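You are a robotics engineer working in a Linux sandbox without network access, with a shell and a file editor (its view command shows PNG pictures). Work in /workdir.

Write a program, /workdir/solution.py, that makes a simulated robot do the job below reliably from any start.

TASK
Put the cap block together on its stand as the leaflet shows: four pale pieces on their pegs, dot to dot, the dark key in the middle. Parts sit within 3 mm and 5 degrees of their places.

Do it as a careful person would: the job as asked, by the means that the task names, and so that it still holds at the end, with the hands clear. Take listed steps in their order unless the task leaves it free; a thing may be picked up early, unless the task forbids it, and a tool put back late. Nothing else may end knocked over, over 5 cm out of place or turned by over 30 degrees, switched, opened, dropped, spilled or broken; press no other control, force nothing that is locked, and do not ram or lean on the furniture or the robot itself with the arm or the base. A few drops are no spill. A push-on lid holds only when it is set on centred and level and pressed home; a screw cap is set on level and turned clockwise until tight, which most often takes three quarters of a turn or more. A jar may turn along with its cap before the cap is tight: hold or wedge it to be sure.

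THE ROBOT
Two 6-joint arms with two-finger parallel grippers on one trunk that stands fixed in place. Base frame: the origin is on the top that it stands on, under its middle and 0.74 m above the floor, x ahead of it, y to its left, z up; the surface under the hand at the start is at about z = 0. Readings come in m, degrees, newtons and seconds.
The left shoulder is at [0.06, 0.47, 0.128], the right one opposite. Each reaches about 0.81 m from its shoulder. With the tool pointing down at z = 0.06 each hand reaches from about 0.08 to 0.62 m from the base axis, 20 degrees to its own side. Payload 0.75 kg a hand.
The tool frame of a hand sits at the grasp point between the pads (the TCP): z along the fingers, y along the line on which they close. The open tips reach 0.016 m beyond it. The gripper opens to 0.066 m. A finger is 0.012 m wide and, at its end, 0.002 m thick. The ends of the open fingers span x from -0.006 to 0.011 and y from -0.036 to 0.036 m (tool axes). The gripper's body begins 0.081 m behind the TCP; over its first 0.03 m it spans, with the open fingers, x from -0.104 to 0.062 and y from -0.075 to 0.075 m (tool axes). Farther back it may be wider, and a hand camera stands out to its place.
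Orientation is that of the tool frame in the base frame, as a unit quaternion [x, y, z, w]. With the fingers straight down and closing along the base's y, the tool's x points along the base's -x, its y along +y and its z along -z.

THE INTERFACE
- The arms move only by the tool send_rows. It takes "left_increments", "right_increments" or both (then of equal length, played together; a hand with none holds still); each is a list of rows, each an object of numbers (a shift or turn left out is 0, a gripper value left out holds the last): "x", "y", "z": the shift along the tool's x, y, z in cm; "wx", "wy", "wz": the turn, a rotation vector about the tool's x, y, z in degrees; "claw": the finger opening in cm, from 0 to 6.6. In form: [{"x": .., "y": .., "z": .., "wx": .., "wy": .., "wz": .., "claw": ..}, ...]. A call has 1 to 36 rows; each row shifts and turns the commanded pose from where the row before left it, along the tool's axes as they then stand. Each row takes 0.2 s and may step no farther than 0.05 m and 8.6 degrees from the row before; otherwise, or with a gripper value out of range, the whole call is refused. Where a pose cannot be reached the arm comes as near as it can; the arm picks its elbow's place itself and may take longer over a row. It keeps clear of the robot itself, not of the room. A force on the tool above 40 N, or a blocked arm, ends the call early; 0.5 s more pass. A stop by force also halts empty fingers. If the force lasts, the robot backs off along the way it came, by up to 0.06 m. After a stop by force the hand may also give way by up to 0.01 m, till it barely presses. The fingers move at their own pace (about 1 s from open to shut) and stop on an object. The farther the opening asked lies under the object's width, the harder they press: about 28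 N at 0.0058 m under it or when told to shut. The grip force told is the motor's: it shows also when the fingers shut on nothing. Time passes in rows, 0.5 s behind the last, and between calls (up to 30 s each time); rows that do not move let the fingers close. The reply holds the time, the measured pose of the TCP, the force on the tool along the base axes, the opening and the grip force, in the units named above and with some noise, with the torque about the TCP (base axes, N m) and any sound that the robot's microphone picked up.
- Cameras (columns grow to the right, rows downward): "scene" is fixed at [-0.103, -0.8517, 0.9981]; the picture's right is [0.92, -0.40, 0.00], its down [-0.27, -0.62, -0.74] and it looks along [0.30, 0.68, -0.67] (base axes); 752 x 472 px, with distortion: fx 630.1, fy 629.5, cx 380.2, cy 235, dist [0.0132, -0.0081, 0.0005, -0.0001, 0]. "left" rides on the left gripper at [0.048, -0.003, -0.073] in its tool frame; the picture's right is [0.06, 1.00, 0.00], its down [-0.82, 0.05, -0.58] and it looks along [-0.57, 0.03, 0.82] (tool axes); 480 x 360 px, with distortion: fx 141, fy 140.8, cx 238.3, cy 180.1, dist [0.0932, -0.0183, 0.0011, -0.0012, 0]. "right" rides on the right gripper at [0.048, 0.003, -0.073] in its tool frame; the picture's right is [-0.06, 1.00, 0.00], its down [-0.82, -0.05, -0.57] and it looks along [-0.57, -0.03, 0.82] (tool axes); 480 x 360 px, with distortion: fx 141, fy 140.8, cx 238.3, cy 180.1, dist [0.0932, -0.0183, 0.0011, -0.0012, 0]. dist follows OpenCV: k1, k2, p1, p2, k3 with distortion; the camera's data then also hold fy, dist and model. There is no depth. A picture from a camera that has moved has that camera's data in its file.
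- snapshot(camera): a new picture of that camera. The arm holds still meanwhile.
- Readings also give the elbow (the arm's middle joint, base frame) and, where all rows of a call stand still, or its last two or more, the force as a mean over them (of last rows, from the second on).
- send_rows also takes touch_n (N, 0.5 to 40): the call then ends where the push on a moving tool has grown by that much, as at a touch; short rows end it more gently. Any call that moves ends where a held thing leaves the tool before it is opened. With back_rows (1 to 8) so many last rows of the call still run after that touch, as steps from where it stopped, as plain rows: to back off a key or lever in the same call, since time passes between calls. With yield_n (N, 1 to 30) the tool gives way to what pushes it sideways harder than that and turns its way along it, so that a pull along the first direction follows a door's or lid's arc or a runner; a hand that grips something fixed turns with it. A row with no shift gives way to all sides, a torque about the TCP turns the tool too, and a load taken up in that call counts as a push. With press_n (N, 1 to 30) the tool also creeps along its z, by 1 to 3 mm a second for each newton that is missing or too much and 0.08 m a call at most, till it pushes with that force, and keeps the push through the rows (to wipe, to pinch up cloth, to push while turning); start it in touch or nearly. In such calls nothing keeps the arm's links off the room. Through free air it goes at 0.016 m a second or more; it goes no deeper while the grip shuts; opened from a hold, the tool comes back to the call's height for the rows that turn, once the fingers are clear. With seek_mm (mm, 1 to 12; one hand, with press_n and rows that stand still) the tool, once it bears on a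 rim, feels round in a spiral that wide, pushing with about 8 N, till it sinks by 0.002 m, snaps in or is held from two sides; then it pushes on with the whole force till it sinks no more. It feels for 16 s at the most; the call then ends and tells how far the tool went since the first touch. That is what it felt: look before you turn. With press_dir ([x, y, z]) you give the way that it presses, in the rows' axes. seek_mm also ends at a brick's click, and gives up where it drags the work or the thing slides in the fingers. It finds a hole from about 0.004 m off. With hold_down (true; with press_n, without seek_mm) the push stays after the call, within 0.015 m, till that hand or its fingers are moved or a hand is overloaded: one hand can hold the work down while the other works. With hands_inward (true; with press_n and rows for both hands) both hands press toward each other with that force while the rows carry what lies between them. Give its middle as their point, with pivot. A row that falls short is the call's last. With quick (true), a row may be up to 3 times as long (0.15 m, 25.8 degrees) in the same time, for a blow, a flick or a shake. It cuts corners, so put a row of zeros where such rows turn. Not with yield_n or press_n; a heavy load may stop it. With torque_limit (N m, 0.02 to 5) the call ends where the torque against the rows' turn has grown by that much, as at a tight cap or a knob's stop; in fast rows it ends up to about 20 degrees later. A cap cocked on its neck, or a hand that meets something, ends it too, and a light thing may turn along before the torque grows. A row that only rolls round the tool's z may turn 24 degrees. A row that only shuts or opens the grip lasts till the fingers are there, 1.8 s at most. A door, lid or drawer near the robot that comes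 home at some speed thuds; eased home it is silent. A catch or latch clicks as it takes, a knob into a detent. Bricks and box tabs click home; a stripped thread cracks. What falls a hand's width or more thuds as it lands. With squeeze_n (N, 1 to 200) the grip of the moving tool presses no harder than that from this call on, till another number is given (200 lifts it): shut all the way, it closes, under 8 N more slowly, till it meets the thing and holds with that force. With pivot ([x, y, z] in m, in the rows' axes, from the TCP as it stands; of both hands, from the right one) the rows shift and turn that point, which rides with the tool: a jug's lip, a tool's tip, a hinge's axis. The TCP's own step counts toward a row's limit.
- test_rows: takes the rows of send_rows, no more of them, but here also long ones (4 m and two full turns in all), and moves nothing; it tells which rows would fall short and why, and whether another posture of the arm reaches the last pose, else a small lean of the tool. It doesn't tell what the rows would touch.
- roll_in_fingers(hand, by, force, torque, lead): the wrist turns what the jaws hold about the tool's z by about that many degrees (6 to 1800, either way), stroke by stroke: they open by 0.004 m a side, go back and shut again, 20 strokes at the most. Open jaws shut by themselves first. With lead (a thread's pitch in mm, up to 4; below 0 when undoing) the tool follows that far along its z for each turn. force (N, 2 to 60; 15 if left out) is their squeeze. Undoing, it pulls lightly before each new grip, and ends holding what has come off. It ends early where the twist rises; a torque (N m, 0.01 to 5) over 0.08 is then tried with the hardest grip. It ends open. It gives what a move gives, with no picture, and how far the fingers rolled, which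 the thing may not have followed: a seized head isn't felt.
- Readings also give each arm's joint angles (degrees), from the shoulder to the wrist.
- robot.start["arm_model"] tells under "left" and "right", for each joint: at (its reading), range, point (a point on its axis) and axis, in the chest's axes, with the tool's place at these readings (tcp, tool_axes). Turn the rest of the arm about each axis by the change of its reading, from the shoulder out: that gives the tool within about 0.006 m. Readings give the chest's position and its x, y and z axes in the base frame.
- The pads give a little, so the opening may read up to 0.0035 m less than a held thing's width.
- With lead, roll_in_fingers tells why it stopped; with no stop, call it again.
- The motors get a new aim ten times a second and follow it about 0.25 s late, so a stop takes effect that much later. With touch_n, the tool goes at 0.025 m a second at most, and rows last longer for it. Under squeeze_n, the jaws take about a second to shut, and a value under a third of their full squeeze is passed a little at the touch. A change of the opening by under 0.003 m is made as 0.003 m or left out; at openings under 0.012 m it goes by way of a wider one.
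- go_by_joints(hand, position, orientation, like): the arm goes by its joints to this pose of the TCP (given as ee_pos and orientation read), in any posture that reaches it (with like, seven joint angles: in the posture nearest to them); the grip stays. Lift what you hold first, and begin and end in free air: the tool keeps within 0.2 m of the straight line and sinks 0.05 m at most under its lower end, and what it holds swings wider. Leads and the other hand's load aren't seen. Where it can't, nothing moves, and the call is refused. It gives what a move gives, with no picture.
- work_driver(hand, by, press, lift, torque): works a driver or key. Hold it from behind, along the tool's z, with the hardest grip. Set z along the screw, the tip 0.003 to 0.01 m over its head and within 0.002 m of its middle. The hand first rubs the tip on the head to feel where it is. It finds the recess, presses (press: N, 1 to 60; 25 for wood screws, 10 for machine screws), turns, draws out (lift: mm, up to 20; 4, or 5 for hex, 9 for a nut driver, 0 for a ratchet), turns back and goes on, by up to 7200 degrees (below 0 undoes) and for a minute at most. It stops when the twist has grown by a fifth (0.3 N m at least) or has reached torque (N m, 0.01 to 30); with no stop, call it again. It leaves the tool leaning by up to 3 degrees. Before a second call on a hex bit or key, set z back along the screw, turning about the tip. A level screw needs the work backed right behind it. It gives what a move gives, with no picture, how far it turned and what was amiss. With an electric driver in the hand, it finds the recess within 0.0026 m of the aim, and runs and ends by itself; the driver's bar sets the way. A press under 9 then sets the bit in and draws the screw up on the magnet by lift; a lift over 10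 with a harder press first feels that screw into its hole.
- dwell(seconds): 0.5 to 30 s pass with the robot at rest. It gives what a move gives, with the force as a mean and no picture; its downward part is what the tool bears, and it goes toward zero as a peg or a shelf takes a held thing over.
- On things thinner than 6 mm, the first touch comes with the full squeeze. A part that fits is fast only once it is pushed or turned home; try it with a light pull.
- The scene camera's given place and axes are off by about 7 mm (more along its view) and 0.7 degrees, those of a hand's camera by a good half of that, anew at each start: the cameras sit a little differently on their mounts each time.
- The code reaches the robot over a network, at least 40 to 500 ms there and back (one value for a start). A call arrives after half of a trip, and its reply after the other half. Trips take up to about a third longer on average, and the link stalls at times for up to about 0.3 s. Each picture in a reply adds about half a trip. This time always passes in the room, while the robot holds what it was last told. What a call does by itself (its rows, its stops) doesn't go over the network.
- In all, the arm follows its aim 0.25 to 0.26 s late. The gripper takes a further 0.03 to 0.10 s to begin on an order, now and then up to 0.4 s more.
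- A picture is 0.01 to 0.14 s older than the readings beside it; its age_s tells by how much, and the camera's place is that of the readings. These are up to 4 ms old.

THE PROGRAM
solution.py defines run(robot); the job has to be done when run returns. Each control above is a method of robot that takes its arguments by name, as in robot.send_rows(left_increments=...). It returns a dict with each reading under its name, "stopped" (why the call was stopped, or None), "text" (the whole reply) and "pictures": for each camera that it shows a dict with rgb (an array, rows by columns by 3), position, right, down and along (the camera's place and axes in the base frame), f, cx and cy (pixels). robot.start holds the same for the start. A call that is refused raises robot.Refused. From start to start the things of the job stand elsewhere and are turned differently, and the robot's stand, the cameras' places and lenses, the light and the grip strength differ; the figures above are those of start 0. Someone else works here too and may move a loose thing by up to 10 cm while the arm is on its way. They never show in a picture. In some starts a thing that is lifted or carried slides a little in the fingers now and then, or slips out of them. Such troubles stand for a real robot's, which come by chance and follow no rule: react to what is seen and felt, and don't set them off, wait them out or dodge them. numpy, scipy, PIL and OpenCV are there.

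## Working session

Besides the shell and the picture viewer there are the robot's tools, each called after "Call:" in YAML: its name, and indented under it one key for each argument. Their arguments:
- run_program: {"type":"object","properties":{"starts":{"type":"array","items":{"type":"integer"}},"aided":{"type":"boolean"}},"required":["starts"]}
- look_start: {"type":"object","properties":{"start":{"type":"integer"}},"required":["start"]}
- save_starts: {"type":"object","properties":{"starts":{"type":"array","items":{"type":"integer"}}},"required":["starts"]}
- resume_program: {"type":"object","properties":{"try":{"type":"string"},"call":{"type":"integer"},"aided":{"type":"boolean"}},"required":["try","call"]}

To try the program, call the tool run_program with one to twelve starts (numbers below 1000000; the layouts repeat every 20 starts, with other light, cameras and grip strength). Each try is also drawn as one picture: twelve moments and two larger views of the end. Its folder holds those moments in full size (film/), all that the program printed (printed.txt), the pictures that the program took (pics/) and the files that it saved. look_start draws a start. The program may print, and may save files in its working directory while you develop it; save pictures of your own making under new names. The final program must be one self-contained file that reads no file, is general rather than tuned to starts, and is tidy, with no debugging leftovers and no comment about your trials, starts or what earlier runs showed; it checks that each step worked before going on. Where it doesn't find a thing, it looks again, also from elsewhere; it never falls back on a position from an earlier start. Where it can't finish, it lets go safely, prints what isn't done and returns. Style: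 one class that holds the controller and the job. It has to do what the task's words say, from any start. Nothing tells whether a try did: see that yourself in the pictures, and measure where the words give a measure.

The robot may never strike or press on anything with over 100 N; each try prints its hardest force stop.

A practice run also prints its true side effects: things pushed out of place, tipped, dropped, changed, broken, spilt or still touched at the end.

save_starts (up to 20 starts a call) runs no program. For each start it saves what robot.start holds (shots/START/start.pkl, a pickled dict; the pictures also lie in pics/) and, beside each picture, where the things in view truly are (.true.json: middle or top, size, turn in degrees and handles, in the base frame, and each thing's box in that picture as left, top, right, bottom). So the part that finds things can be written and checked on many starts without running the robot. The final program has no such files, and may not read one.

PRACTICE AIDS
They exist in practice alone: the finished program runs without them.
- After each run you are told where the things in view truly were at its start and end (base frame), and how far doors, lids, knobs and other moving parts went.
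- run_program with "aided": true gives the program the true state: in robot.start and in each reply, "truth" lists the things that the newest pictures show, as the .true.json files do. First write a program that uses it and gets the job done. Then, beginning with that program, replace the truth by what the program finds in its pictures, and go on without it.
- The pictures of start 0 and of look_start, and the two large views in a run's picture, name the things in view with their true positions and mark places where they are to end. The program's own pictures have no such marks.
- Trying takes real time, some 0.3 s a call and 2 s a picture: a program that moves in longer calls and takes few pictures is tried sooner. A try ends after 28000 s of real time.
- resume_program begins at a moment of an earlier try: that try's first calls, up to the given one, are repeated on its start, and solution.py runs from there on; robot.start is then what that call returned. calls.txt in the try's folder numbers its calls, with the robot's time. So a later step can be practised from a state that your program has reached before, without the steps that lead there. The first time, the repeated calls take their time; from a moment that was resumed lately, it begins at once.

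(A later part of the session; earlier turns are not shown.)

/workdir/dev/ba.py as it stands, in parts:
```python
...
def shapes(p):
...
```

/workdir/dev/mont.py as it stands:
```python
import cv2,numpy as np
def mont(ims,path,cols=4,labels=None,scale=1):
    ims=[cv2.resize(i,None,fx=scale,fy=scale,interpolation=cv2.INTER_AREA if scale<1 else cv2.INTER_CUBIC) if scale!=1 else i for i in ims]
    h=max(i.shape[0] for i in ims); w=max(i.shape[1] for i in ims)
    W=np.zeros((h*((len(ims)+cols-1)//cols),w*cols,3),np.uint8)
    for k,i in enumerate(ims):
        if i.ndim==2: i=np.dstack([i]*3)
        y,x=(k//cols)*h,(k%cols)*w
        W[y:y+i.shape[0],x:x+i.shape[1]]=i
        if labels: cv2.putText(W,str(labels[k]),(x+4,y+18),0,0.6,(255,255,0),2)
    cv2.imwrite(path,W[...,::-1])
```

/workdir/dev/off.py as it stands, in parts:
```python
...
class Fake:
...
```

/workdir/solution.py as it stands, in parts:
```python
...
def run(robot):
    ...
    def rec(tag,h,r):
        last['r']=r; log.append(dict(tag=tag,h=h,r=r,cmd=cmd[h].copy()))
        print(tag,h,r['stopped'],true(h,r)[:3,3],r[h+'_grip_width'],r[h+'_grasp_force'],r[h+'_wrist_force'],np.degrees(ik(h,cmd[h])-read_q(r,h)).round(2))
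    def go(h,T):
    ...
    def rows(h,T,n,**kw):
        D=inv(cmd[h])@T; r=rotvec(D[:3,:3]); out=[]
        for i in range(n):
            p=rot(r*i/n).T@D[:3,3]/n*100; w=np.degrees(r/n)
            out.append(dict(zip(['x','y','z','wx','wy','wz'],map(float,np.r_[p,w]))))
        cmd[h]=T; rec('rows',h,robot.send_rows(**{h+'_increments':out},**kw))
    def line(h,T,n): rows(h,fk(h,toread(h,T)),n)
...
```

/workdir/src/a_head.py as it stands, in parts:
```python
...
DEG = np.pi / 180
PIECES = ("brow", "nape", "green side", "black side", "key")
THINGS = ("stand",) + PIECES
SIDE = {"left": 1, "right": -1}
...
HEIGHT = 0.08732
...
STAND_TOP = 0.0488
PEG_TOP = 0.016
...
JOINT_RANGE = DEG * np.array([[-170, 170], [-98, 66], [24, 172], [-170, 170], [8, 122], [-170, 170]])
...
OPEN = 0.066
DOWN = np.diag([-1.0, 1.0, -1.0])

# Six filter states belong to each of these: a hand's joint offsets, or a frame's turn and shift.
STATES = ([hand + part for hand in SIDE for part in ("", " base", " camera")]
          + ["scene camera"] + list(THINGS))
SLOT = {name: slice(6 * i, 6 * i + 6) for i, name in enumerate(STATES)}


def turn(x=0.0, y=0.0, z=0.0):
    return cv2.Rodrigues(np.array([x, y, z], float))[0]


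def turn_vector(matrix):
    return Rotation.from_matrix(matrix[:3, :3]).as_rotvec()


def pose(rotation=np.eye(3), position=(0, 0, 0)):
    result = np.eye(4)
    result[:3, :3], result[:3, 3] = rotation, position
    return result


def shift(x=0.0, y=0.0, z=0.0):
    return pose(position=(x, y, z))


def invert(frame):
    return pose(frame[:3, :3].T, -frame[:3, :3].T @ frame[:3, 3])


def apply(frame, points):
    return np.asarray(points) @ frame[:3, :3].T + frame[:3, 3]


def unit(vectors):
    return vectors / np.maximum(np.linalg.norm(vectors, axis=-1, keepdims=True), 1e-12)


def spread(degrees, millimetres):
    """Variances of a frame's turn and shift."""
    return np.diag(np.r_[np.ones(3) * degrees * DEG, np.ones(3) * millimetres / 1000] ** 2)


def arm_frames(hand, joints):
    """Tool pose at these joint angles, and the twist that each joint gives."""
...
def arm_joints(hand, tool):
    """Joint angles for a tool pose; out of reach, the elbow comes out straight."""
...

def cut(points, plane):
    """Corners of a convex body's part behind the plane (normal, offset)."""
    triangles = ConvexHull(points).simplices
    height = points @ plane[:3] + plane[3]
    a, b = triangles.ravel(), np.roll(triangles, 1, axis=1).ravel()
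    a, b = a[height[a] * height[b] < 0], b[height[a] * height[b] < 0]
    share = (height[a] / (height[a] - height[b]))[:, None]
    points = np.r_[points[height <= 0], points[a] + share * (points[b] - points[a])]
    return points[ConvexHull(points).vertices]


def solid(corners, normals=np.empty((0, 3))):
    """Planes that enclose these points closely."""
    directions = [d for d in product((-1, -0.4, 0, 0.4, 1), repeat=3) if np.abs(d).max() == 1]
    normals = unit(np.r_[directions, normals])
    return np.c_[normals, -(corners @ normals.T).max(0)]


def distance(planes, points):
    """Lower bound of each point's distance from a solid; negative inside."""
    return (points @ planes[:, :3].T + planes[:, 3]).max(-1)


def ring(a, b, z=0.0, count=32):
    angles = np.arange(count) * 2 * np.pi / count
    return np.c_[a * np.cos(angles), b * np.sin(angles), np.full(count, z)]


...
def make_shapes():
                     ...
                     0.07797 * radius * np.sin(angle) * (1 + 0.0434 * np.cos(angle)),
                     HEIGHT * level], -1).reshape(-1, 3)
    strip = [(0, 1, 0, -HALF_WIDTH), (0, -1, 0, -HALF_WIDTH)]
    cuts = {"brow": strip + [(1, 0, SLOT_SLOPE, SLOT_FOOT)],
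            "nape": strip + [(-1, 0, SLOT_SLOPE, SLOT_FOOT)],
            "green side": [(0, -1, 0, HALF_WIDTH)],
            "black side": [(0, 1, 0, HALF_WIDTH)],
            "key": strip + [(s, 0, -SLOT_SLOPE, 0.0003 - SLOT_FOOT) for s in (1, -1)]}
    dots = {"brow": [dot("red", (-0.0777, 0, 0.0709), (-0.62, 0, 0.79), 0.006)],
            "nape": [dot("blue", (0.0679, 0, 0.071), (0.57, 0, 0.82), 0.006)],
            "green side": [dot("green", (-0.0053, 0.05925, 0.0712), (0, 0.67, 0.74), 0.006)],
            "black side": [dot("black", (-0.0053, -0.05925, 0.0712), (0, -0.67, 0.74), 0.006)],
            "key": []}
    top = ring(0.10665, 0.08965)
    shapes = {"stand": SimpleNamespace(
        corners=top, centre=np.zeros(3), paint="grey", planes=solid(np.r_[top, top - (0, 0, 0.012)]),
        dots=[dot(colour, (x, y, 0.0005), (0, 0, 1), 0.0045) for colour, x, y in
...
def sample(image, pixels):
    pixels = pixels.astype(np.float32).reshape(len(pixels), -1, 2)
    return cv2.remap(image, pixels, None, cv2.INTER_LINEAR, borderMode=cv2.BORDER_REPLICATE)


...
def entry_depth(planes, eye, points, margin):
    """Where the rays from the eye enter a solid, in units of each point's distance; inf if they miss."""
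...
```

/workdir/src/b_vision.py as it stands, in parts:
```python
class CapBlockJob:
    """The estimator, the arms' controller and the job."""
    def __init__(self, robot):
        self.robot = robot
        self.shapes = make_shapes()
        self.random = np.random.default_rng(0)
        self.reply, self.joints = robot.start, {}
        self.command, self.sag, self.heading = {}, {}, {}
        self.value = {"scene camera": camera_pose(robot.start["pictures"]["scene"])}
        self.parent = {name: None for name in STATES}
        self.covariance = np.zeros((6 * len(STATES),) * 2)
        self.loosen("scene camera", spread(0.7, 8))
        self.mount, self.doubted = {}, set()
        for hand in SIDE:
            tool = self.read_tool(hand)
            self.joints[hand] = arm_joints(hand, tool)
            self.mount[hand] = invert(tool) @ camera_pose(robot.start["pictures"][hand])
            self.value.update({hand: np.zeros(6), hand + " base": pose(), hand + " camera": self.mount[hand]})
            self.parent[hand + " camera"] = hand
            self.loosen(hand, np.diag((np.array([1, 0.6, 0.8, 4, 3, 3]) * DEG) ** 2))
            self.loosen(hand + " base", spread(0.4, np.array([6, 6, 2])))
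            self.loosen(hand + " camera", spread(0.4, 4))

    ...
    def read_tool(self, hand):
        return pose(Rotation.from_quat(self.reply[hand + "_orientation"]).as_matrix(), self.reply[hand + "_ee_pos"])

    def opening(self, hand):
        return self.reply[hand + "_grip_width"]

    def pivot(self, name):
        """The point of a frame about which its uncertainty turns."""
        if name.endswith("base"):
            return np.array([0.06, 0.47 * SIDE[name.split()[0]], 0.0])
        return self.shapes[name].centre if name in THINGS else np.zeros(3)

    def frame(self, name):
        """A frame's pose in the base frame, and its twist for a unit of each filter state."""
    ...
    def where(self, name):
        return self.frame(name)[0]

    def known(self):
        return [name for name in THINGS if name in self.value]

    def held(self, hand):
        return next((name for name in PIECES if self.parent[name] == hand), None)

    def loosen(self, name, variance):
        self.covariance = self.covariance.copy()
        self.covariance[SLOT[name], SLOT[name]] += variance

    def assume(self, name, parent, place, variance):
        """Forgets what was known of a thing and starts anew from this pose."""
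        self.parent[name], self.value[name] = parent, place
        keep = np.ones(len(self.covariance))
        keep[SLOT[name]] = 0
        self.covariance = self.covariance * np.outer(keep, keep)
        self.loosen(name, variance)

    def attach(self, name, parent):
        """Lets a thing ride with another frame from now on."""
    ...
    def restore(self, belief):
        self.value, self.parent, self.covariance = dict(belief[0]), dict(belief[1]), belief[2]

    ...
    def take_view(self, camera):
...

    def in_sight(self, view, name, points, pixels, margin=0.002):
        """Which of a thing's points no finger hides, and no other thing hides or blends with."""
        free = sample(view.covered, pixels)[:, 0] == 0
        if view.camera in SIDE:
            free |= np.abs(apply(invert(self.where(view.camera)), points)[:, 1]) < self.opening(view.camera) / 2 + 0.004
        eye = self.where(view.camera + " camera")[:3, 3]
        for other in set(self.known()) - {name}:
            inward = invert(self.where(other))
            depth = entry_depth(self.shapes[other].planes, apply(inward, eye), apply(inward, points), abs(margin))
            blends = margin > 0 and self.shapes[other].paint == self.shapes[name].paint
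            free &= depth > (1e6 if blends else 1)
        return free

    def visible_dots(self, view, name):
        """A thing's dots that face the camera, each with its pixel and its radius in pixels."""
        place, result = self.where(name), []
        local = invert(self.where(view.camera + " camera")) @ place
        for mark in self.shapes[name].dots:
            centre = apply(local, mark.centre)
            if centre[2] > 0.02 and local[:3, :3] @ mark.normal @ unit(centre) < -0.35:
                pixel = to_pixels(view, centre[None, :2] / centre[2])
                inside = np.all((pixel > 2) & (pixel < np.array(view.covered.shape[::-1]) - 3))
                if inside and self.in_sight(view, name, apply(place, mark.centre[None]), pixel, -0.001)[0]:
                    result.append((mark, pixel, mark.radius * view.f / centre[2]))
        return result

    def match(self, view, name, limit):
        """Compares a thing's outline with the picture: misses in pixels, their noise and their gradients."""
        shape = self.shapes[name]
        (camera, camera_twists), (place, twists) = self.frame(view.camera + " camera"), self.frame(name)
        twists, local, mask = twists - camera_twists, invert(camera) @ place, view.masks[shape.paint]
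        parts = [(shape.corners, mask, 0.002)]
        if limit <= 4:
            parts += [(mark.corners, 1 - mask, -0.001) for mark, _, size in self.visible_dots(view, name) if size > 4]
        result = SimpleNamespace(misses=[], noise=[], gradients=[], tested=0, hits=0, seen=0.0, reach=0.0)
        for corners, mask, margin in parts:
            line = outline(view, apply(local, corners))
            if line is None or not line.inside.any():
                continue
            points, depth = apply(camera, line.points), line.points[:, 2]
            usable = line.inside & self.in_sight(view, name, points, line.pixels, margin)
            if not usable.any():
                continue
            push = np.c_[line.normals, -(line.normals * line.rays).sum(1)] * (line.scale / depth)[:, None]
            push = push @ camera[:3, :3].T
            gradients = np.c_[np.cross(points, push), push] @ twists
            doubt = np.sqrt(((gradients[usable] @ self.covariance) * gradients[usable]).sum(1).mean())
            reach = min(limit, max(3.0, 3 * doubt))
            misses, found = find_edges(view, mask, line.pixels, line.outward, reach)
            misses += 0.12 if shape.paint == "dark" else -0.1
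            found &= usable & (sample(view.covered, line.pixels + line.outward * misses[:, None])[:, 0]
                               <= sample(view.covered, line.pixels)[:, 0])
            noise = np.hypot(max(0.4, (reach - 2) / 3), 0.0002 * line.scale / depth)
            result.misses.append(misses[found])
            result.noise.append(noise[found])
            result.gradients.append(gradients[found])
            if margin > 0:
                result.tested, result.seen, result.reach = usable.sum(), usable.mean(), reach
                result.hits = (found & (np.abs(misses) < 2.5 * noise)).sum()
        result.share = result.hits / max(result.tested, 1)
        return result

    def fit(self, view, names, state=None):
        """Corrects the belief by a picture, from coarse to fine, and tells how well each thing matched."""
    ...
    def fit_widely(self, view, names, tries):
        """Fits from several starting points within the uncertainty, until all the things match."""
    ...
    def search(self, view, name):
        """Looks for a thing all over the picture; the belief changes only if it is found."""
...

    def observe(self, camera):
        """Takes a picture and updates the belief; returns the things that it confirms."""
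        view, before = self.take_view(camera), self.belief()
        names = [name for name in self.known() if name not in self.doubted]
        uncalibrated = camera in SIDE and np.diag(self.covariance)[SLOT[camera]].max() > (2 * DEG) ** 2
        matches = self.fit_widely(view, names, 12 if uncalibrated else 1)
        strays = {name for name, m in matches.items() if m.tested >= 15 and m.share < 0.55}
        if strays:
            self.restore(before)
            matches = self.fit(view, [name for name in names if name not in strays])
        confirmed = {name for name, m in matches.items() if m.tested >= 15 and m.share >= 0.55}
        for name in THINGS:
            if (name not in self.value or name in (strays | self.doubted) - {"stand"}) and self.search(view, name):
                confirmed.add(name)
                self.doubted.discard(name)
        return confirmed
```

View /workdir/v/a.png

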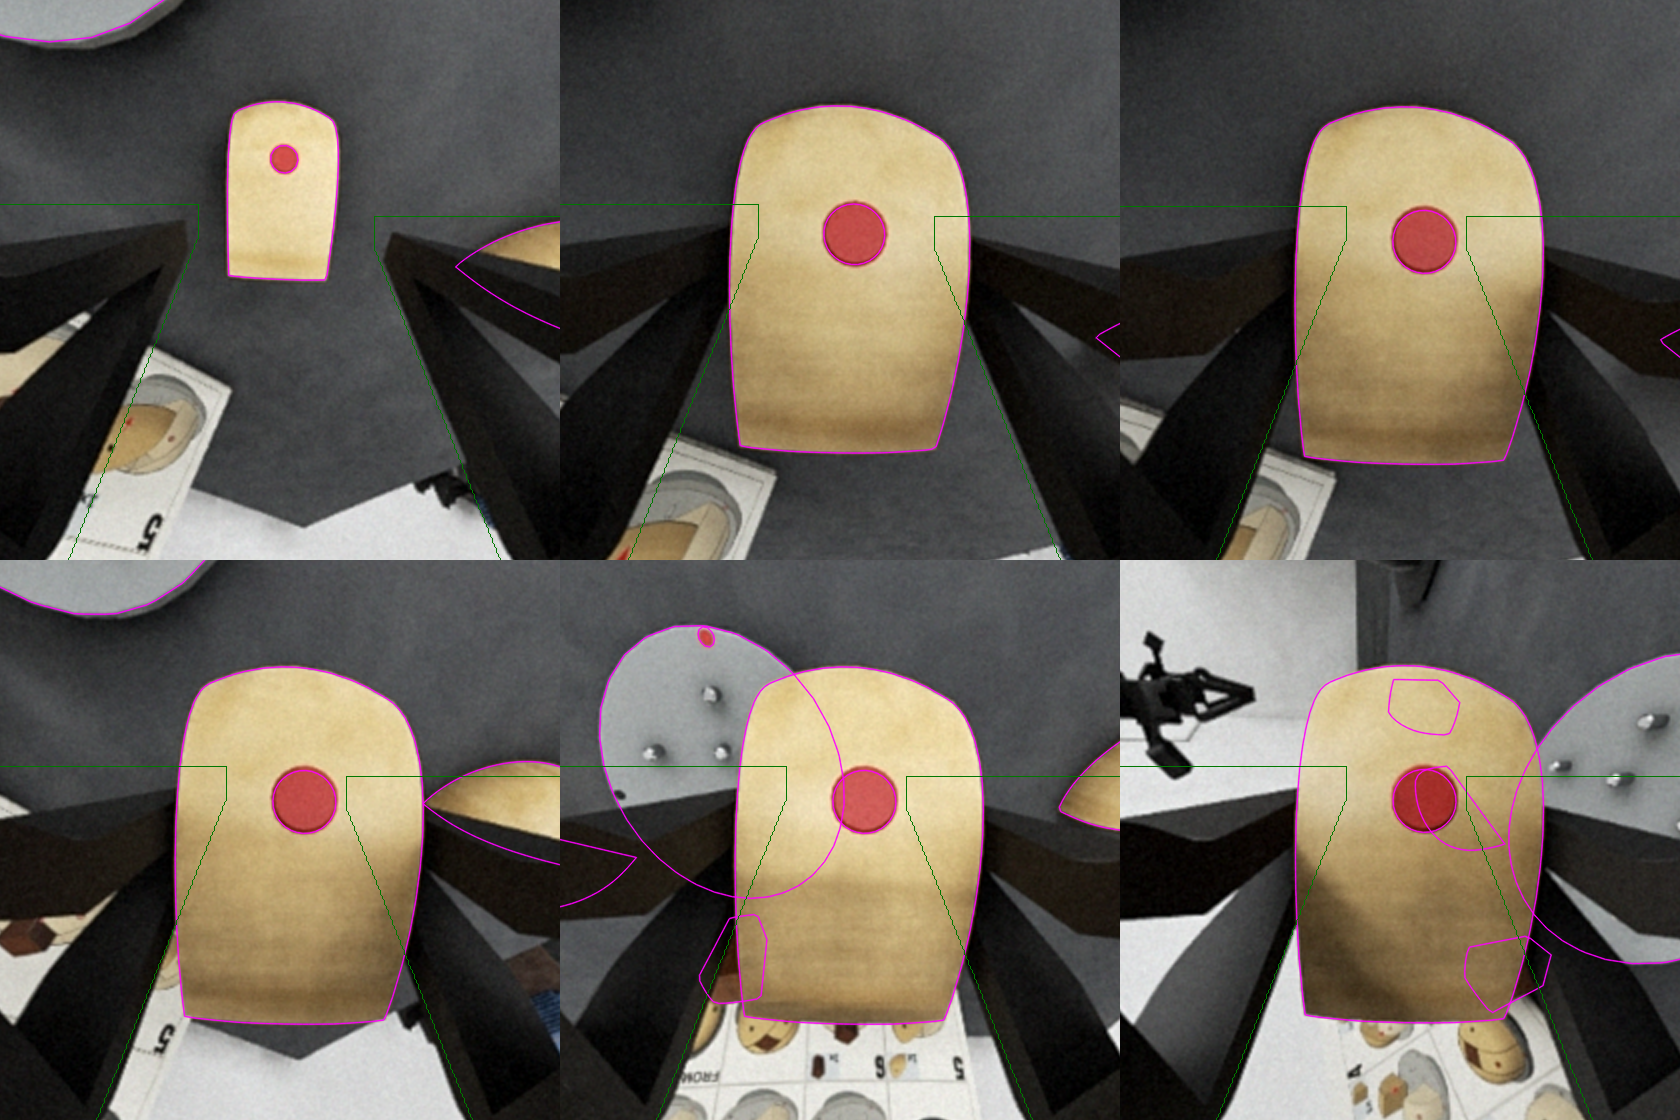

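```bash
cd /workdir/src; python3 - <<'E'
s=open('a_head.py').read()
s=s.replace(', 0.006)]',', 0.0064)]')
s=s.replace('''DOWN = np.diag([-1.0, 1.0, -1.0])
''','''DOWN = np.diag([-1.0, 1.0, -1.0])
SAG = DEG * np.array([0, -1.0, -0.45, 0, 0, 0])
FRICTION = DEG * np.array([0.14, 0.55, 0.35, 0.2, 0.2, 0.2])

# Where the fingers hold each piece, and where it waits before it is let down into its place.
GRIP_POINT = {"brow": (-0.055, 0, 0.047), "nape": (0.053, 0, 0.047), "green side": (0, 0.051, 0.05),
              "black side": (0, -0.051, 0.05), "key": (0, 0, 0.08)}
STAGING = {"brow": (0, 0, 0.04), "nape": (0, 0, 0.04), "green side": (0, 0.022, 0.04),
           "black side": (0, -0.022, 0.04), "key": (0, 0, HEIGHT + 0.022)}
''')
s=s.replace('''def cut(points, plane):''','''def reachable(joints):
    return bool(np.all((joints > JOINT_RANGE[:, 0]) & (joints < JOINT_RANGE[:, 1])))


def gap(first, second):
    """Distance and angle between two poses."""
    return np.linalg.norm(first[:3, 3] - second[:3, 3]), np.linalg.norm(turn_vector(invert(first) @ second))


def rows_between(start, end):
    """Rows that take the commanded pose from one place to the next within the step limits."""
    length, angle = gap(start, end)
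    count = int(max(length / 0.045, angle / (8 * DEG))) + 1
    step = invert(start) @ end
    spin = turn_vector(step) / count
    return [dict(zip(("x", "y", "z", "wx", "wy", "wz"),
                     np.r_[100 * turn(*-spin * i) @ step[:3, 3] / count, spin / DEG].tolist()))
            for i in range(count)]


def finger_points(opening):
    """Points on both fingers, in the tool's frame."""
    return np.array([(0.002 + x * min(0.006 + 0.3 * back, 0.025), side * (opening / 2 + y * (0.003 + 0.36 * back)),
                      0.016 - back)
                     for back, x, y, side in product(np.linspace(0, 0.08, 9), (-1, 0, 1), (0, 1), (-1, 1))])


def body_points():
    """Points on the gripper's body, its camera and the wrist, in the tool's frame."""
    body = product(np.linspace(-0.104, 0.062, 7), np.linspace(-0.075, 0.075, 7), (-0.081, -0.125))
    camera = product((0.048, 0.068), (-0.024, 0, 0.024), (-0.06, -0.09))
    return np.r_[list(body), list(camera), ring(0.05, 0.05, -0.17, 8), ring(0.05, 0.05, -0.22, 8)]


def cut(points, plane):''')
open('a_head.py','w').write(s)

s=open('b_vision.py').read()
s=s.replace('''        self.mount, self.doubted = {}, set()
''','''        self.mount, self.doubted, self.working = {}, set(), None
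        self.body = body_points()
''')
a=s.index('    def in_sight'); b=s.index('    def visible_dots')
s=s[:a]+'''    def in_sight(self, view, name, points, pixels, on_outline):
        """Which of a thing's points no finger hides, and no other thing hides or blends with."""
        free = sample(view.covered, pixels)[:, 0] == 0
        if view.camera in SIDE:
            across = apply(invert(self.where(view.camera)), points)[:, 1]
            free |= np.abs(across) < self.opening(view.camera) / 2 + 0.004
        eye = self.where(view.camera + " camera")[:3, 3]
        for other in set(self.known()) - {name}:
            inward, shape = invert(self.where(other)), self.shapes[other]
            blends = on_outline and shape.paint == self.shapes[name].paint
            depth = entry_depth(shape.planes, apply(inward, eye), apply(inward, points), 0.002 if blends else -0.001)
            free &= depth > (1e6 if blends else 1)
        return free

'''+s[b:]
s=s.replace('pixel, -0.001)[0]','pixel, False)[0]').replace('(shape.corners, mask, 0.002)','(shape.corners, mask, True)').replace('1 - mask, -0.001)','1 - mask, False)').replace('corners, mask, margin in','corners, mask, on_outline in').replace('line.pixels, margin)','line.pixels, on_outline)').replace('if margin > 0:\n                result','if on_outline:\n                result')
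a=s.index('    def observe')
s=s[:a]+'''    def refit(self, view, name):
        """Fits a piece that matches poorly both as it was and as if shifted; tells whether either holds."""
        before = self.belief()
        best, belief = self.fit(view, [name])[name], self.belief()
        self.restore(before)
        self.loosen(name, spread(4, 5) if self.parent[name] else spread(np.array([0, 0, 4]), np.array([5, 5, 0])))
        shifted = self.fit_widely(view, [name], 8 if self.parent[name] else 1)[name]
        if shifted.hits > best.hits + 0.12 * best.tested and shifted.share > 0.65:
            best, belief = shifted, self.belief()
        self.restore(belief if best.share > 0.55 else before)
        return best.share > 0.55

    def observe(self, camera):
        """Takes a picture and updates the belief; returns the things that it confirms."""
        view = self.take_view(camera)
        if camera in SIDE and self.held(camera):
            self.loosen(self.held(camera), spread(0.2, 0.2))
        before, names = self.belief(), [name for name in self.known() if name not in self.doubted]
        uncalibrated = np.diag(self.covariance)[SLOT.get(camera, SLOT["scene camera"])][:3].max() > 1
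        uncalibrated = camera in SIDE and np.diag(self.covariance)[SLOT[camera]].max() > (2 * DEG) ** 2
        matches = self.fit_widely(view, names, 12 if uncalibrated else 1)
        shown = [name for name in names if matches[name].tested >= 15]
        suspects = [name for name in shown if matches[name].share < (0.5 if name == "stand" else 0.85)]
        if suspects:
            self.restore(before)
            self.fit(view, [name for name in names if name not in suspects])
        strays = [name for name in suspects if name == "stand" or not self.refit(view, name)]
        confirmed = set(shown) - set(strays)
        for name in THINGS:
            loose = name in strays and name != "stand" and self.parent[name] not in SIDE
            if (loose or name not in names) and self.search(view, name):
                confirmed.add(name)
                self.doubted.discard(name)
        return confirmed
'''
s=s.replace('''        uncalibrated = np.diag(self.covariance)[SLOT.get(camera, SLOT["scene camera"])][:3].max() > 1
''','')
open('b_vision.py','w').write(s)
E
cat > c_motion.py <<'E'

    # ---- Moving -----------------------------------------------------------------------------

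    def solve(self, hand, tool):
        """The joint readings at which the tool truly has this pose."""
        return arm_joints(hand, invert(self.where(hand + " base")) @ tool) - self.value[hand]

    def tool_at(self, hand, joints):
        return self.where(hand + " base") @ arm_frames(hand, joints + self.value[hand])[0]

    def take_reply(self, hand, reply):
        self.reply = reply
        joints = arm_joints(hand, self.read_tool(hand))
        self.loosen(hand, np.eye(6) * (0.06 * DEG) ** 2 * np.abs(joints - self.joints[hand]).max())
        self.joints[hand] = joints

    def command_joints(self, hand, joints):
        """Sends the arm to these joint readings outright, which also makes its commanded pose known."""
        self.sag[hand] = SAG
        self.heading[hand] = np.clip((joints - self.joints[hand]) / DEG, -1, 1)
        self.command[hand] = tool = arm_frames(hand, joints + SAG)[0]
        self.take_reply(hand, self.robot.go_by_joints(
            hand=hand, position=tool[:3, 3].tolist(), orientation=Rotation.from_matrix(tool[:3, :3]).as_quat().tolist(),
            like=np.insert(joints / DEG, 2, 0).tolist()))

    def send(self, hand, rows, **options):
        """Plays rows; tells whether they ran to their end."""
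        for first in range(0, len(rows), 36):
            self.take_reply(hand, self.robot.send_rows(**{hand + "_increments": rows[first:first + 36]}, **options))
            if self.reply["stopped"]:
                self.command_joints(hand, self.joints[hand])
                return False
        return True

    def path(self, hand, stops, stride=0.025):
        """Joint readings from stop to stop, easing in and out of each."""
        result = []
        for start, end in zip(stops, stops[1:]):
            length, angle = gap(arm_frames(hand, start)[0], arm_frames(hand, end)[0])
            count = int(max(length / stride, max(angle, np.abs(end - start).max()) / (3.5 * stride))) + 1
            result += [start + (end - start) * (1 - np.cos(np.pi * i / count)) / 2 for i in range(1, count + 1)]
        return result

    def drive(self, hand, stops, stride=0.025, touching=False):
        """Moves through these joint readings, making up for each joint's sag and friction."""
        rows, last = [], self.joints[hand]
        for joints in self.path(hand, [last] + stops, stride):
            self.heading[hand] = np.clip(self.heading[hand] + (joints - last) / (0.06 * DEG), -1, 1)
            command = arm_frames(hand, joints + self.sag[hand] + self.heading[hand] * FRICTION)[0]
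            rows += rows_between(self.command[hand], command)
            self.command[hand], last = command, joints
        if not self.send(hand, rows + [{}] * 2):
            return False
        if not touching:
            lag = arm_joints(hand, self.command[hand]) - self.joints[hand] - self.heading[hand] * FRICTION
            self.sag[hand] = np.clip(lag, SAG - DEG, SAG + DEG)
        return True

    def slide_to(self, hand, tool, touching=False):
        """A short, slow, straight move of the tool."""
        here = self.where(hand)
        count = int(gap(here, tool)[0] / 0.04) + 1
        stops = [self.solve(hand, shift(*(here - tool)[:3, 3] * i / count) @ tool) for i in reversed(range(count))]
        return self.drive(hand, stops, 0.008, touching)

    def settle(self, hand, tool, tolerance):
        """Corrects the tool's pose until it is within tolerance; height and angles matter less."""
        for _ in range(6):
            here = self.where(hand)
            miss = (here - tool)[:3, 3] * (1, 1, 0.4)
            if max(np.linalg.norm(miss), 0.07 * gap(here, tool)[1]) < tolerance:
                return True
            if not self.slide_to(hand, tool):
                break
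        return False

    def set_fingers(self, hand, opening):
        self.send(hand, [{"claw": 100 * opening}, {}, {}])

    # ---- Planning ---------------------------------------------------------------------------

    def obstacles(self, ignoring=None):
        """Solids in the way, each with the pose that takes points into its frame."""
        mast = solid(np.r_[ring(0.05, 0.05), ring(0.04, 0.04, 0.1), ring(0.03, 0.03, 0.6) - (0.15, 0, 0)])
        result = [(pose(), mast)]
        if "stand" in self.value:
            top = self.shapes["stand"].corners
            stand = solid(np.r_[top, top - (0, 0, STAND_TOP), ring(0.085, 0.065, PEG_TOP)])
            result.append((invert(self.where("stand")), stand))
        return result + [(invert(self.where(name)), self.shapes[name].planes) for name in self.known()
                         if name not in ("stand", ignoring) and self.parent[name] not in SIDE]

    def clearance(self, points, obstacles, floor=0.0):
        return min([points[:, 2].min() - floor]
                   + [distance(planes, apply(inward, points)).min() for inward, planes in obstacles])

    def raised(self, hand, joints, height):
        """Joint readings for the same tool pose at a greater height, drawn in as far as the reach needs."""
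        tool = self.tool_at(hand, joints)
        inward = unit((self.pivot(hand + " base") - tool[:3, 3]) * (1, 1, 0))
        for pull in np.arange(0, 0.3, 0.015):
            result = self.solve(hand, shift(*pull * inward[:2], max(height - tool[2, 3], 0)) @ tool)
            if reachable(result):
                return result
        return joints

    def route(self, hand, end):
        """The lowest clear way to these joint readings, as a list of stops; None if there is none."""
        start, load, obstacles = self.joints[hand], self.held(hand), self.obstacles()
        floor = 0.0 if len(self.known()) == len(THINGS) and not self.doubted else HEIGHT
        points = np.r_[finger_points(self.opening(hand)), self.body]
        if load:
            points = np.r_[points, apply(self.value[load], self.shapes[load].skin)]

        def room(path):
            return min(self.clearance(apply(self.tool_at(hand, joints), points), obstacles, floor) for joints in path)

        lowest = max(self.tool_at(hand, joints)[2, 3] for joints in (start, end))
        for margin, rise in product((0.025, 0.015), np.arange(0, 0.2, 0.02)):
            up, over = (self.raised(hand, joints, lowest + rise) for joints in (start, end))
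            if (room(self.path(hand, [up, over], 0.02)) > margin
                    and room(self.path(hand, [start, up], 0.02)) > min(room([start]) - 0.004, margin)
                    and room(self.path(hand, [over, end], 0.02)) > min(room([end]) - 0.004, margin)):
                return [up, over, end]
        return None

    def travel(self, hand, tool):
        """Takes the tool through free air to this pose, with the other arm out of the way."""
        if self.working not in (None, hand):
            self.park(self.working)
        self.working = hand
        stops = self.route(hand, self.solve(hand, tool))
        return stops is not None and self.drive(hand, stops)

    def parking(self, hand):
        return self.solve(hand, pose(DOWN, (0.28, 0.47 * SIDE[hand], 0.3)))

    def park(self, hand):
        stops = self.route(hand, self.parking(hand))
        if not (stops and self.drive(hand, stops)):
            self.drive(hand, [self.raised(hand, self.joints[hand], 0.3), self.parking(hand)])
        self.working = None

    def look_at(self, hand, point, reach, lean=10, tilt=0, roll=0):
        """Takes a picture of a point from about this far; returns the things that it confirms."""
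        offset = np.asarray(point) - self.pivot(hand + " base")
        for more in range(0, 45, 5):
            axes = (turn(z=np.arctan2(offset[1], offset[0])) @ turn(y=-(lean + more) * DEG)
                    @ turn(x=tilt * DEG) @ DOWN @ turn(z=roll * DEG))
            tool = pose(axes, point) @ shift(-0.03, 0, 0.073 - reach)
            if reachable(self.solve(hand, tool)) and self.travel(hand, tool):
                return self.observe(hand)
        return set()

    def hover(self, name, place, tool):
        """The tool drawn back from a grip until its tips are above the piece."""
        top = apply(place, self.shapes[name].corners)[:, 2].max()
        return tool @ shift(z=(top + 0.028 - apply(tool, (0, 0, 0.016))[2]) / tool[2, 2])

    def release_height(self, name, grip):
        """How far above its place a piece is let go: the fingers can't follow the key into its slot."""
        return max(HEIGHT + 0.002 - apply(grip, finger_points(OPEN))[:, 2].min(), 0) if name == "key" else 0.0

    def grips(self, name):
        """Tool poses in a piece's frame: across its flat sides, leaning by various angles."""
        return [pose(turn(y=lean * DEG) @ turn(z=flip) @ DOWN, GRIP_POINT[name])
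                for lean, flip in product((0, 7, -7, 14, -14, 22, -22, 30, -30, 38, -38, 46, -46), (0, np.pi))]

    def rate(self, hand, name, grip, place, obstacles):
        """How well a hand can take or leave a piece at a place (None: in the block); -inf if it can't."""
        lift = (0, 0, 0.03)
        if place is None:
            lift = np.subtract(STAGING[name], (0, 0, self.release_height(name, grip)))
            place = self.where("stand") @ shift(z=self.release_height(name, grip))
        tool = place @ grip
        if tool[2, 2] > -0.5:
            return -np.inf
        hover = self.hover(name, place, tool)
        joints = [self.solve(hand, stop) for stop in (tool, hover, shift(*lift) @ tool)]
        if not all(map(reachable, joints)) or np.ptp(joints, axis=0).max() > 60 * DEG:
            return -np.inf
        points = np.r_[finger_points(OPEN), self.body]
        room = min([self.clearance(apply(tool + (hover - tool) * share, points), obstacles) for share in (0, 0.3, 0.6)]
                   + [distance(self.shapes[name].planes, apply(grip, self.body)).min()])
        if room < 0.001:
            return -np.inf
        stretch = max(45 - min(stop[2] for stop in joints) / DEG, 0)
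        return 150 * min(room, 0.014) - np.arccos(-tool[2, 2]) - (stretch / 20) ** 2 - 0.05 * abs(joints[0][5])

    def options(self, name, place, among=None):
        """Ratings of the hands and grips that suit a piece at a place."""
        obstacles, grips = self.obstacles(name), self.grips(name)
        ratings = {(hand, index): self.rate(hand, name, grips[index], place, obstacles)
                   for hand, index in among or product(SIDE, range(len(grips)))}
        return {option: rating for option, rating in ratings.items() if rating > -np.inf}

    def free_spots(self, name):
        """Upright poses on the table with room all round, nearest to the stand first."""
        shape, obstacles, stand = self.shapes[name], self.obstacles(name), self.where("stand")[:3, 3]
        grid = product(np.arange(0.1, stand[0] + 0.06, 0.04), np.arange(-0.32, 0.33, 0.04))
        for (x, y), yaw in product(sorted(grid, key=lambda xy: np.hypot(*(xy - stand[:2]))), range(0, 360, 45)):
            spot = pose(turn(z=yaw * DEG), (x, y, shape.centre[2])) @ shift(*-shape.centre)
            if self.clearance(apply(spot, shape.skin), obstacles, -1) > 0.035:
                yield spot

    def plan(self, name):
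        """The hand, grip and goal for a piece's next move; the goal is a spot on the table if no grip does it all."""
        takes, puts = self.options(name, self.where(name)), self.options(name, None)
        choices = [(takes[option] + puts[option], option, None) for option in takes if option in puts]
        if takes and puts and not choices:
            for spot in self.free_spots(name):
                leaves = self.options(name, spot, takes)
                retakes = leaves and self.options(name, spot, puts)
                if retakes:
                    onward = max(retakes[option] + puts[option] for option in retakes)
                    choices.append(max((takes[o] + leaves[o] + onward, o, spot) for o in leaves))
                if len(choices) >= 25:
                    break
        if not choices:
            return None
        _, (hand, index), spot = max(choices, key=lambda choice: choice[0])
        return SimpleNamespace(hand=hand, grip=self.grips(name)[index], spot=spot)
E
cat > d_job.py <<'E'

    # ---- The job ----------------------------------------------------------------------------

    def middle(self, name):
        return apply(self.where(name), self.shapes[name].centre)

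    def nearer_hand(self, point):
        return "left" if point[1] > 0 else "right"

    def misfit(self, name):
        """How far any corner of a piece is from its place in the block."""
        corners = self.shapes[name].skin
        return np.linalg.norm(apply(invert(self.where("stand")) @ self.where(name), corners) - corners, axis=1).max()

    def find(self, name):
        """Sweeps the table with the hands' cameras until a thing is seen."""
        last = self.middle(name) if name in self.value else np.array([0.3, 0.0, 0.0])
        if name in self.value:
            self.doubted.add(name)
        points = [np.array((x, y, 0.05)) for x, y in product((0.1, 0.24, 0.38, 0.5), (-0.3, -0.1, 0.1, 0.3))]
        points.sort(key=lambda point: np.linalg.norm(point - last))
        if name not in self.value:
            points.sort(key=lambda point: self.nearer_hand(point) != self.working)
        for (reach, roll), point in product(((0.27, 0), (0.22, 90)), [last] + points):
            if name in self.look_at(self.nearer_hand(point), point, reach, 0, 0, roll):
                return
        raise RuntimeError(f"the {name} is not to be seen")

    def survey(self):
        """Finds everything, and calibrates each arm by looking at the stand from several sides."""
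        for hand in sorted(SIDE, key=lambda hand: -abs(self.reply[hand + "_ee_pos"][1])):
            self.set_fingers(hand, OPEN)
            self.command_joints(hand, self.parking(hand))
        self.observe("scene")
        if "stand" not in self.value:
            self.find("stand")
        for hand in SIDE:
            views = ((0.25, 10, 0, 0), (0.22, 20, 25, 75), (0.22, 5, 0, 140), (0.22, 40, 0, 0), (0.22, 20, -25, -75))
            if sum("stand" in self.look_at(hand, self.middle("stand"), *view) for view in views) < 3:
                raise RuntimeError(f"the {hand} hand's camera doesn't show the stand")
        for name in PIECES:
            if name not in self.value:
                self.find(name)

    def still_holds(self, hand, name):
        """Whether the piece is still between the fingers; if not, the hand is opened."""
        if self.opening(hand) > 0.04 and self.reply[hand + "_grasp_force"] > 5:
            return True
        self.attach(name, None)
        self.doubted.add(name)
        self.set_fingers(hand, OPEN)
        return False

    def pick(self, name, plan):
        """Comes down over a piece in stages, looking at each, then grips and lifts it."""
        hand, expected = plan.hand, self.where(name)
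        hover = self.hover(name, expected, expected @ plan.grip)
        if not self.travel(hand, hover):
            return False
        for share in (0.75, 0.4, 0.0, None):
            seen = name in self.observe(hand)
            length, angle = gap(self.where(name) @ plan.grip, expected @ plan.grip)
            if not seen or length > 0.012 or angle > 8 * DEG:
                self.slide_to(hand, hover)
                if not seen:
                    self.doubted.add(name)
                return False
            if share is not None:
                tool = self.where(name) @ plan.grip
                tool = tool + (self.hover(name, self.where(name), tool) - tool) * share
                self.settle(hand, tool, 0.0015)
                if gap(self.where(hand), tool)[0] > 0.006:
                    self.slide_to(hand, hover)
                    return False
        self.set_fingers(hand, 0)
        self.attach(name, hand)
        self.loosen(name, spread(2, 2))
        if self.still_holds(hand, name):
            self.observe(hand)
            self.slide_to(hand, shift(z=0.03) @ self.where(hand))
        if self.parent[name] == hand and self.still_holds(hand, name):
            self.observe(hand)
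            return True
        self.slide_to(hand, hover)
        return False

    def tool_for(self, name, place):
        """The tool pose that brings the held piece to a place."""
        return place @ invert(self.value[name])

    def in_block(self, name):
        """Where the foot of a piece is, in the stand's frame."""
        foot = self.shapes[name].centre * (1, 1, 0)
        return apply(invert(self.where("stand")) @ self.where(name), foot) - foot

    def align(self, hand, name, offset, tolerance):
        """Holds a piece at an offset from its place in the block, checked by pictures."""
        for _ in range(4):
            self.settle(hand, self.tool_for(name, self.where("stand") @ offset), tolerance)
            if not self.still_holds(hand, name):
                return False
            if name in self.observe(hand):
                miss = (self.where(hand) - self.tool_for(name, self.where("stand") @ offset))[:3, 3]
                if np.linalg.norm(miss * (1, 1, 0.4)) < 1.5 * tolerance:
                    break
        return True

    def lower(self, hand, name, aim, start, end):
        """Lets a piece down in short steps for as long as it follows; returns the height it gets to."""
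        for height in np.arange(start - 0.004, end - 0.014, -0.004):
            target = self.tool_for(name, self.where("stand") @ aim @ shift(z=height))
            moved = self.slide_to(hand, target, touching=True)
            reached = self.in_block(name)[2]
            if not moved or reached < end + 0.0005 or reached - height > 0.009:
                break
        return reached

    def insert(self, hand, name):
        """Brings a held piece from its staging place onto its pegs, or into its slot."""
        outward = unit(np.array(STAGING[name]) * (1, 1, 0))
        mouth = HEIGHT if name == "key" else PEG_TOP
        for dx, dy in ((0, 0), (0, 0), (1, 0), (-1, 0), (0, 1), (0, -1)):
            aim = shift(*(0.001 * outward + (0.0015 * dx, 0.0015 * dy, 0)))
            stages = ((shift(*0.006 * outward) @ shift(z=mouth + 0.013), 0.0012), (aim @ shift(z=mouth + 0.005), 0.0006))
            if not all(self.align(hand, name, *stage) for stage in stages):
                return False
            end = self.release_height(name, invert(self.value[name]))
            reached = self.lower(hand, name, aim, mouth + 0.005, end)
            if not self.still_holds(hand, name):
                return False
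            self.observe(hand)
            if self.in_block(name)[2] < end + 0.003:
                return True
            self.slide_to(hand, self.tool_for(name, self.where("stand") @ aim @ shift(z=mouth + 0.013)), touching=True)
        return False

    def let_go(self, hand, name, parent):
        """Opens the hand and draws it back from the piece."""
        self.drive(hand, [self.joints[hand]], touching=True)
        self.attach(name, parent)
        tool, place = self.where(hand), self.where(name)
        self.set_fingers(hand, OPEN)
        if parent is None:
            self.assume(name, None, pose(turn(z=turn_vector(place)[2]), place[:3, 3] * (1, 1, 0)),
                        spread(np.array([0.02, 0.02, 2]), np.array([2, 2, 0.1])))
        else:
            self.loosen(name, spread(1, 1))
            if name == "key":
                self.assume(name, "stand", pose(), spread(1, np.array([1, 1, 3])))
        self.slide_to(hand, self.hover(name, place, tool))
        self.observe(hand)

    def set_on_table(self, hand, name, spot):
        if not (self.travel(hand, self.tool_for(name, shift(z=0.03) @ spot)) and self.still_holds(hand, name)):
            return
        self.observe(hand)
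        self.settle(hand, self.tool_for(name, shift(z=0.008) @ spot), 0.002)
        self.slide_to(hand, self.tool_for(name, shift(z=-0.004) @ spot), touching=True)
        self.let_go(hand, name, None)

    def install(self, name):
        for _ in range(8):
            if name in self.doubted:
                self.find(name)
            if self.misfit(name) < 0.0028:
                return
            plan = self.plan(name)
            if plan is None:
                raise RuntimeError(f"no grip reaches the {name}")
            hand = plan.hand
            if not self.pick(name, plan):
                continue
            if plan.spot is not None:
                self.set_on_table(hand, name, plan.spot)
                continue
            self.travel(hand, self.tool_for(name, self.where("stand") @ shift(*STAGING[name])))
            if not self.still_holds(hand, name):
                continue
            self.observe(hand)
            if self.insert(hand, name):
                self.let_go(hand, name, "stand")
            elif self.held(hand):
                raise RuntimeError(f"the {name} doesn't go in")
        raise RuntimeError(f"the {name} doesn't get into its place")

    def run(self):
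        try:
            self.survey()
            for name in PIECES:
                self.install(name)
            self.park(self.working)
        except RuntimeError as trouble:
            print(f"Not done: {trouble}.")


def run(robot):
    CapBlockJob(robot).run()
E
cat > ../dev/dbg.py <<'E'


# ================= development logging =================
import pickle, time, traceback
np.set_printoptions(precision=2, suppress=True, linewidth=220)
_LOG = []
def _wrap(method, post=None, pre=None):
    orig = getattr(CapBlockJob, method)
    def f(self, *a, **k):
        if pre: pre(self, *a, **k)
        r = orig(self, *a, **k)
        if post: post(self, r, *a, **k)
        return r
    setattr(CapBlockJob, method, f)
def _rel(self, n):
    R = invert(self.where('stand')) @ self.where(n)
    return f"{n} blk {self.in_block(n)*1000} {turn_vector(R)/DEG}"
def _drive(self, r, hand, stops, stride=0.025, touching=False):
    T = self.tool_at(hand, stops[-1]); H = self.where(hand); n = self.held(hand)
    _LOG.append(dict(kind='drive', hand=hand, goal=stops[-1], q=self.joints[hand], cmd=arm_joints(hand, self.command[hand]), heading=self.heading[hand].copy(), touching=touching, load=n, stride=stride))
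    print(f"  #{self._n} t{self.reply['time_s']:.0f} drive {hand[0]} {'T' if touching else ' '} at {H[:3,3]*1000} miss {(H-T)[:3,3]*1000} {turn_vector(H@invert(T))/DEG} F{np.array(self.reply[hand+'_wrist_force']).round()}", '' if r else 'STOPPED', _rel(self, n) if n and self.misfit(n) < 0.13 else '')
def _reply(self, r, hand, reply):
    self._n += 1
    if reply['stopped']: print('  STOP', reply['stopped'], '|', reply['text'][:300].replace('\n', ' '))
    for k in reply:
        if 'sound' in k or 'heard' in k: print('  SOUND', reply[k])
def _view_pre(self, camera):
    self._n += 1; self._pre = dict(kind='view', n=self._n, camera=camera, belief=self.belief(), doubted=set(self.doubted), joints=dict(self.joints), mount=self.mount, reply={k: v for k, v in self.reply.items() if k != 'pictures'}); self._m = None
def _fitw(self, r, view, names, tries):
    if self._m is None: self._m = r
def _obs(self, r, camera):
    self._pre['after'] = self.belief(); self._pre['doubted_after'] = set(self.doubted); _LOG.append(self._pre)
    n = self.held(camera) if camera in SIDE else None
    print(f" #{self._n} see {camera}", {k[:2]: f'{m.hits}/{m.tested}' for k, m in self._m.items() if m.tested}, sorted(k[:2] for k in r),
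          (f"grip {invert(self.value[n])[:3,3]*1000} {turn_vector(invert(self.value[n])[:3,:3]@self._grip[:3,:3].T)/DEG} w{self.opening(camera)} " + (_rel(self, n) if self.misfit(n) < 0.13 else '')) if n else '')
def _plan(self, r, name):
    if r: self._grip = r.grip
    print('PLAN', name, self.middle(name)*1000, r and (r.hand, 'toolz', r.grip[:3, 2], 'toolx', r.grip[:3, 0], r.spot is not None and r.spot[:3, 3]))
def _search(self, r, view, name):
    if r: print('  found', name, self.middle(name)*1000, turn_vector(self.where(name))/DEG)
def _refit(self, r, view, name):
    m = self.match(view, name, 3)
    print('  refit', name, r, m.hits, m.tested)
_wrap('drive', _drive); _wrap('take_reply', _reply); _wrap('take_view', pre=_view_pre); _wrap('fit_widely', _fitw); _wrap('observe', _obs)
_wrap('plan', _plan); _wrap('search', _search); _wrap('refit', _refit)
_wrap('set_fingers', lambda s, r, h, o: print(f"  #{s._n} fingers", h, o, s.opening(h), s.reply[h+'_grasp_force']))
_wrap('let_go', lambda s, r, h, n, p: print('LETGO', _rel(s, n), 'misfit', round(s.misfit(n)*1000, 2)))
_wrap('pick', lambda s, r, n, p: print('PICK', n, r))
_wrap('insert', lambda s, r, h, n: print('INSERT', n, r))
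_wrap('lower', lambda s, r, *a: print('LOWER', r))
_wrap('find', pre=lambda s, n: print('FIND', n))
_wrap('route', lambda s, r, *a: r is None and print('  NO ROUTE'))
CapBlockJob._n = 0
def run(robot):
    job = CapBlockJob(robot); t = time.process_time()
    try:
        job.run()
    except Exception:
        print(traceback.format_exc())
    for n in PIECES:
        if n in job.value and 'stand' in job.value: print('END', _rel(job, n))
    if 'stand' in job.value: print('END stand', job.where('stand')[:3, 3]*1000, turn_vector(job.where('stand'))/DEG, 'cpu', round(time.process_time()-t), 'calls', job._n)
    pickle.dump(_LOG, open('log.pkl', 'wb'))
E
cat > ../build.sh <<'E'
#!/bin/bash
cd /workdir
if [ "$1" = final ]; then cat src/[a-d]_*.py > solution.py; else cat src/[a-d]_*.py dev/dbg.py > solution.py; fi
python3 -c "import ast;ast.parse(open('/workdir/solution.py').read())" && wc -l solution.py
E
chmod +x ../build.sh; ../build.sh
cd ../dev; cat > t8.py <<'E'
from off import *
s=1
st=pickle.load(open(f'../shots/{s}/start.pkl','rb')); job=CapBlockJob(Fake(st))
b,job.mount=pickle.load(open('belief1.pkl','rb')); job.restore(b)
for n in PIECES:
    t=time.time(); p=job.plan(n); print(n,job.middle(n),time.time()-t,p and (p.hand,p.grip[:3,2],p.grip[:3,0],p.spot))
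    t=time.time(); print(np.array(job.route(p.hand,job.solve(p.hand,job.hover(n,job.where(n),job.where(n)@p.grip))))/DEG,time.time()-t)
    job.assume(n,'stand',pose(),spread(1,1))
E
python3 t8.py
```

```text
1117 solution.py
brow [0.3956 0.1828 0.0434] 0.10300970077514648 ('left', array([ 0.,  0., -1.]), array([-1.,  0.,  0.]), None)
[[ 49.9108   4.6792  78.3823  -0.0946  97.7595  49.6695]
 [ 40.908   19.5683  57.4096  -2.2726 104.1379  77.8524]
 [ 40.8671  19.3138  82.6315  -2.272   79.1705  77.8752]] 0.01729440689086914
nape [ 0.2922 -0.3172  0.043 ] 0.08518767356872559 ('right', array([ 0.3746,  0.    , -0.9272]), array([ 0.9272, -0.    ,  0.3746]), None)
[[ 59.9685  11.5407  62.8806   0.0524 106.4034  59.6392]
 [ 11.8988 -28.044  107.5751  20.4759  89.9412 121.4036]
 [ 11.9132 -24.9386 136.6384  23.8313  59.6866 109.8472]] 0.02907538414001465
green side [ 0.4242 -0.1997  0.0428] 1.805809497833252 ('right', array([ 0.,  0., -1.]), array([ 1., -0.,  0.]), array([[-0.    ,  1.    ,  0.    ,  0.0887],
       [-1.    , -0.    ,  0.    , -0.0002],
       [ 0.    ,  0.    ,  1.    ,  0.    ],
       [ 0.    ,  0.    ,  0.    ,  1.    ]]))
[[ 59.9685  11.5407  62.8806   0.0524 106.4034  59.6392]
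 [ 35.3379  24.3709  43.295    1.7542 113.4379 -37.7226]
 [ 35.354   20.4975  80.5562   1.7514  80.0501 -37.7334]] 0.02883315086364746
black side [0.2833 0.4037 0.0432] 2.0844197273254395 ('left', array([ 0.,  0., -1.]), array([-1.,  0.,  0.]), array([[-0.    ,  1.    ,  0.    ,  0.1913],
       [-1.    , -0.    ,  0.    , -0.0002],
       [ 0.    ,  0.    ,  1.    ,  0.    ],
       [ 0.    ,  0.    ,  0.    ,  1.    ]]))
[[ 49.9108   4.6792  78.3823  -0.0946  97.7595  49.6695]
 [ 17.6619 -22.2357 106.2342  -2.2563  97.0473 -44.5219]
 [ 17.5833 -19.1809 128.8659  -2.2638  71.3607 -44.5399]] 0.027184724807739258
key [ 0.5376 -0.0008  0.0436] 0.07222437858581543 ('left', array([ 0.7193,  0.    , -0.6947]), array([-0.6947,  0.    , -0.7193]), None)
[[ 49.9108   4.6792  78.3823  -0.0946  97.7595  49.6695]
 [ 33.3163  41.2578  32.7104  30.8333  74.7246 -48.0125]
 [ 33.2797  39.4852  61.6614  39.5275  52.9181 -66.4901]] 0.027202844619750977
```

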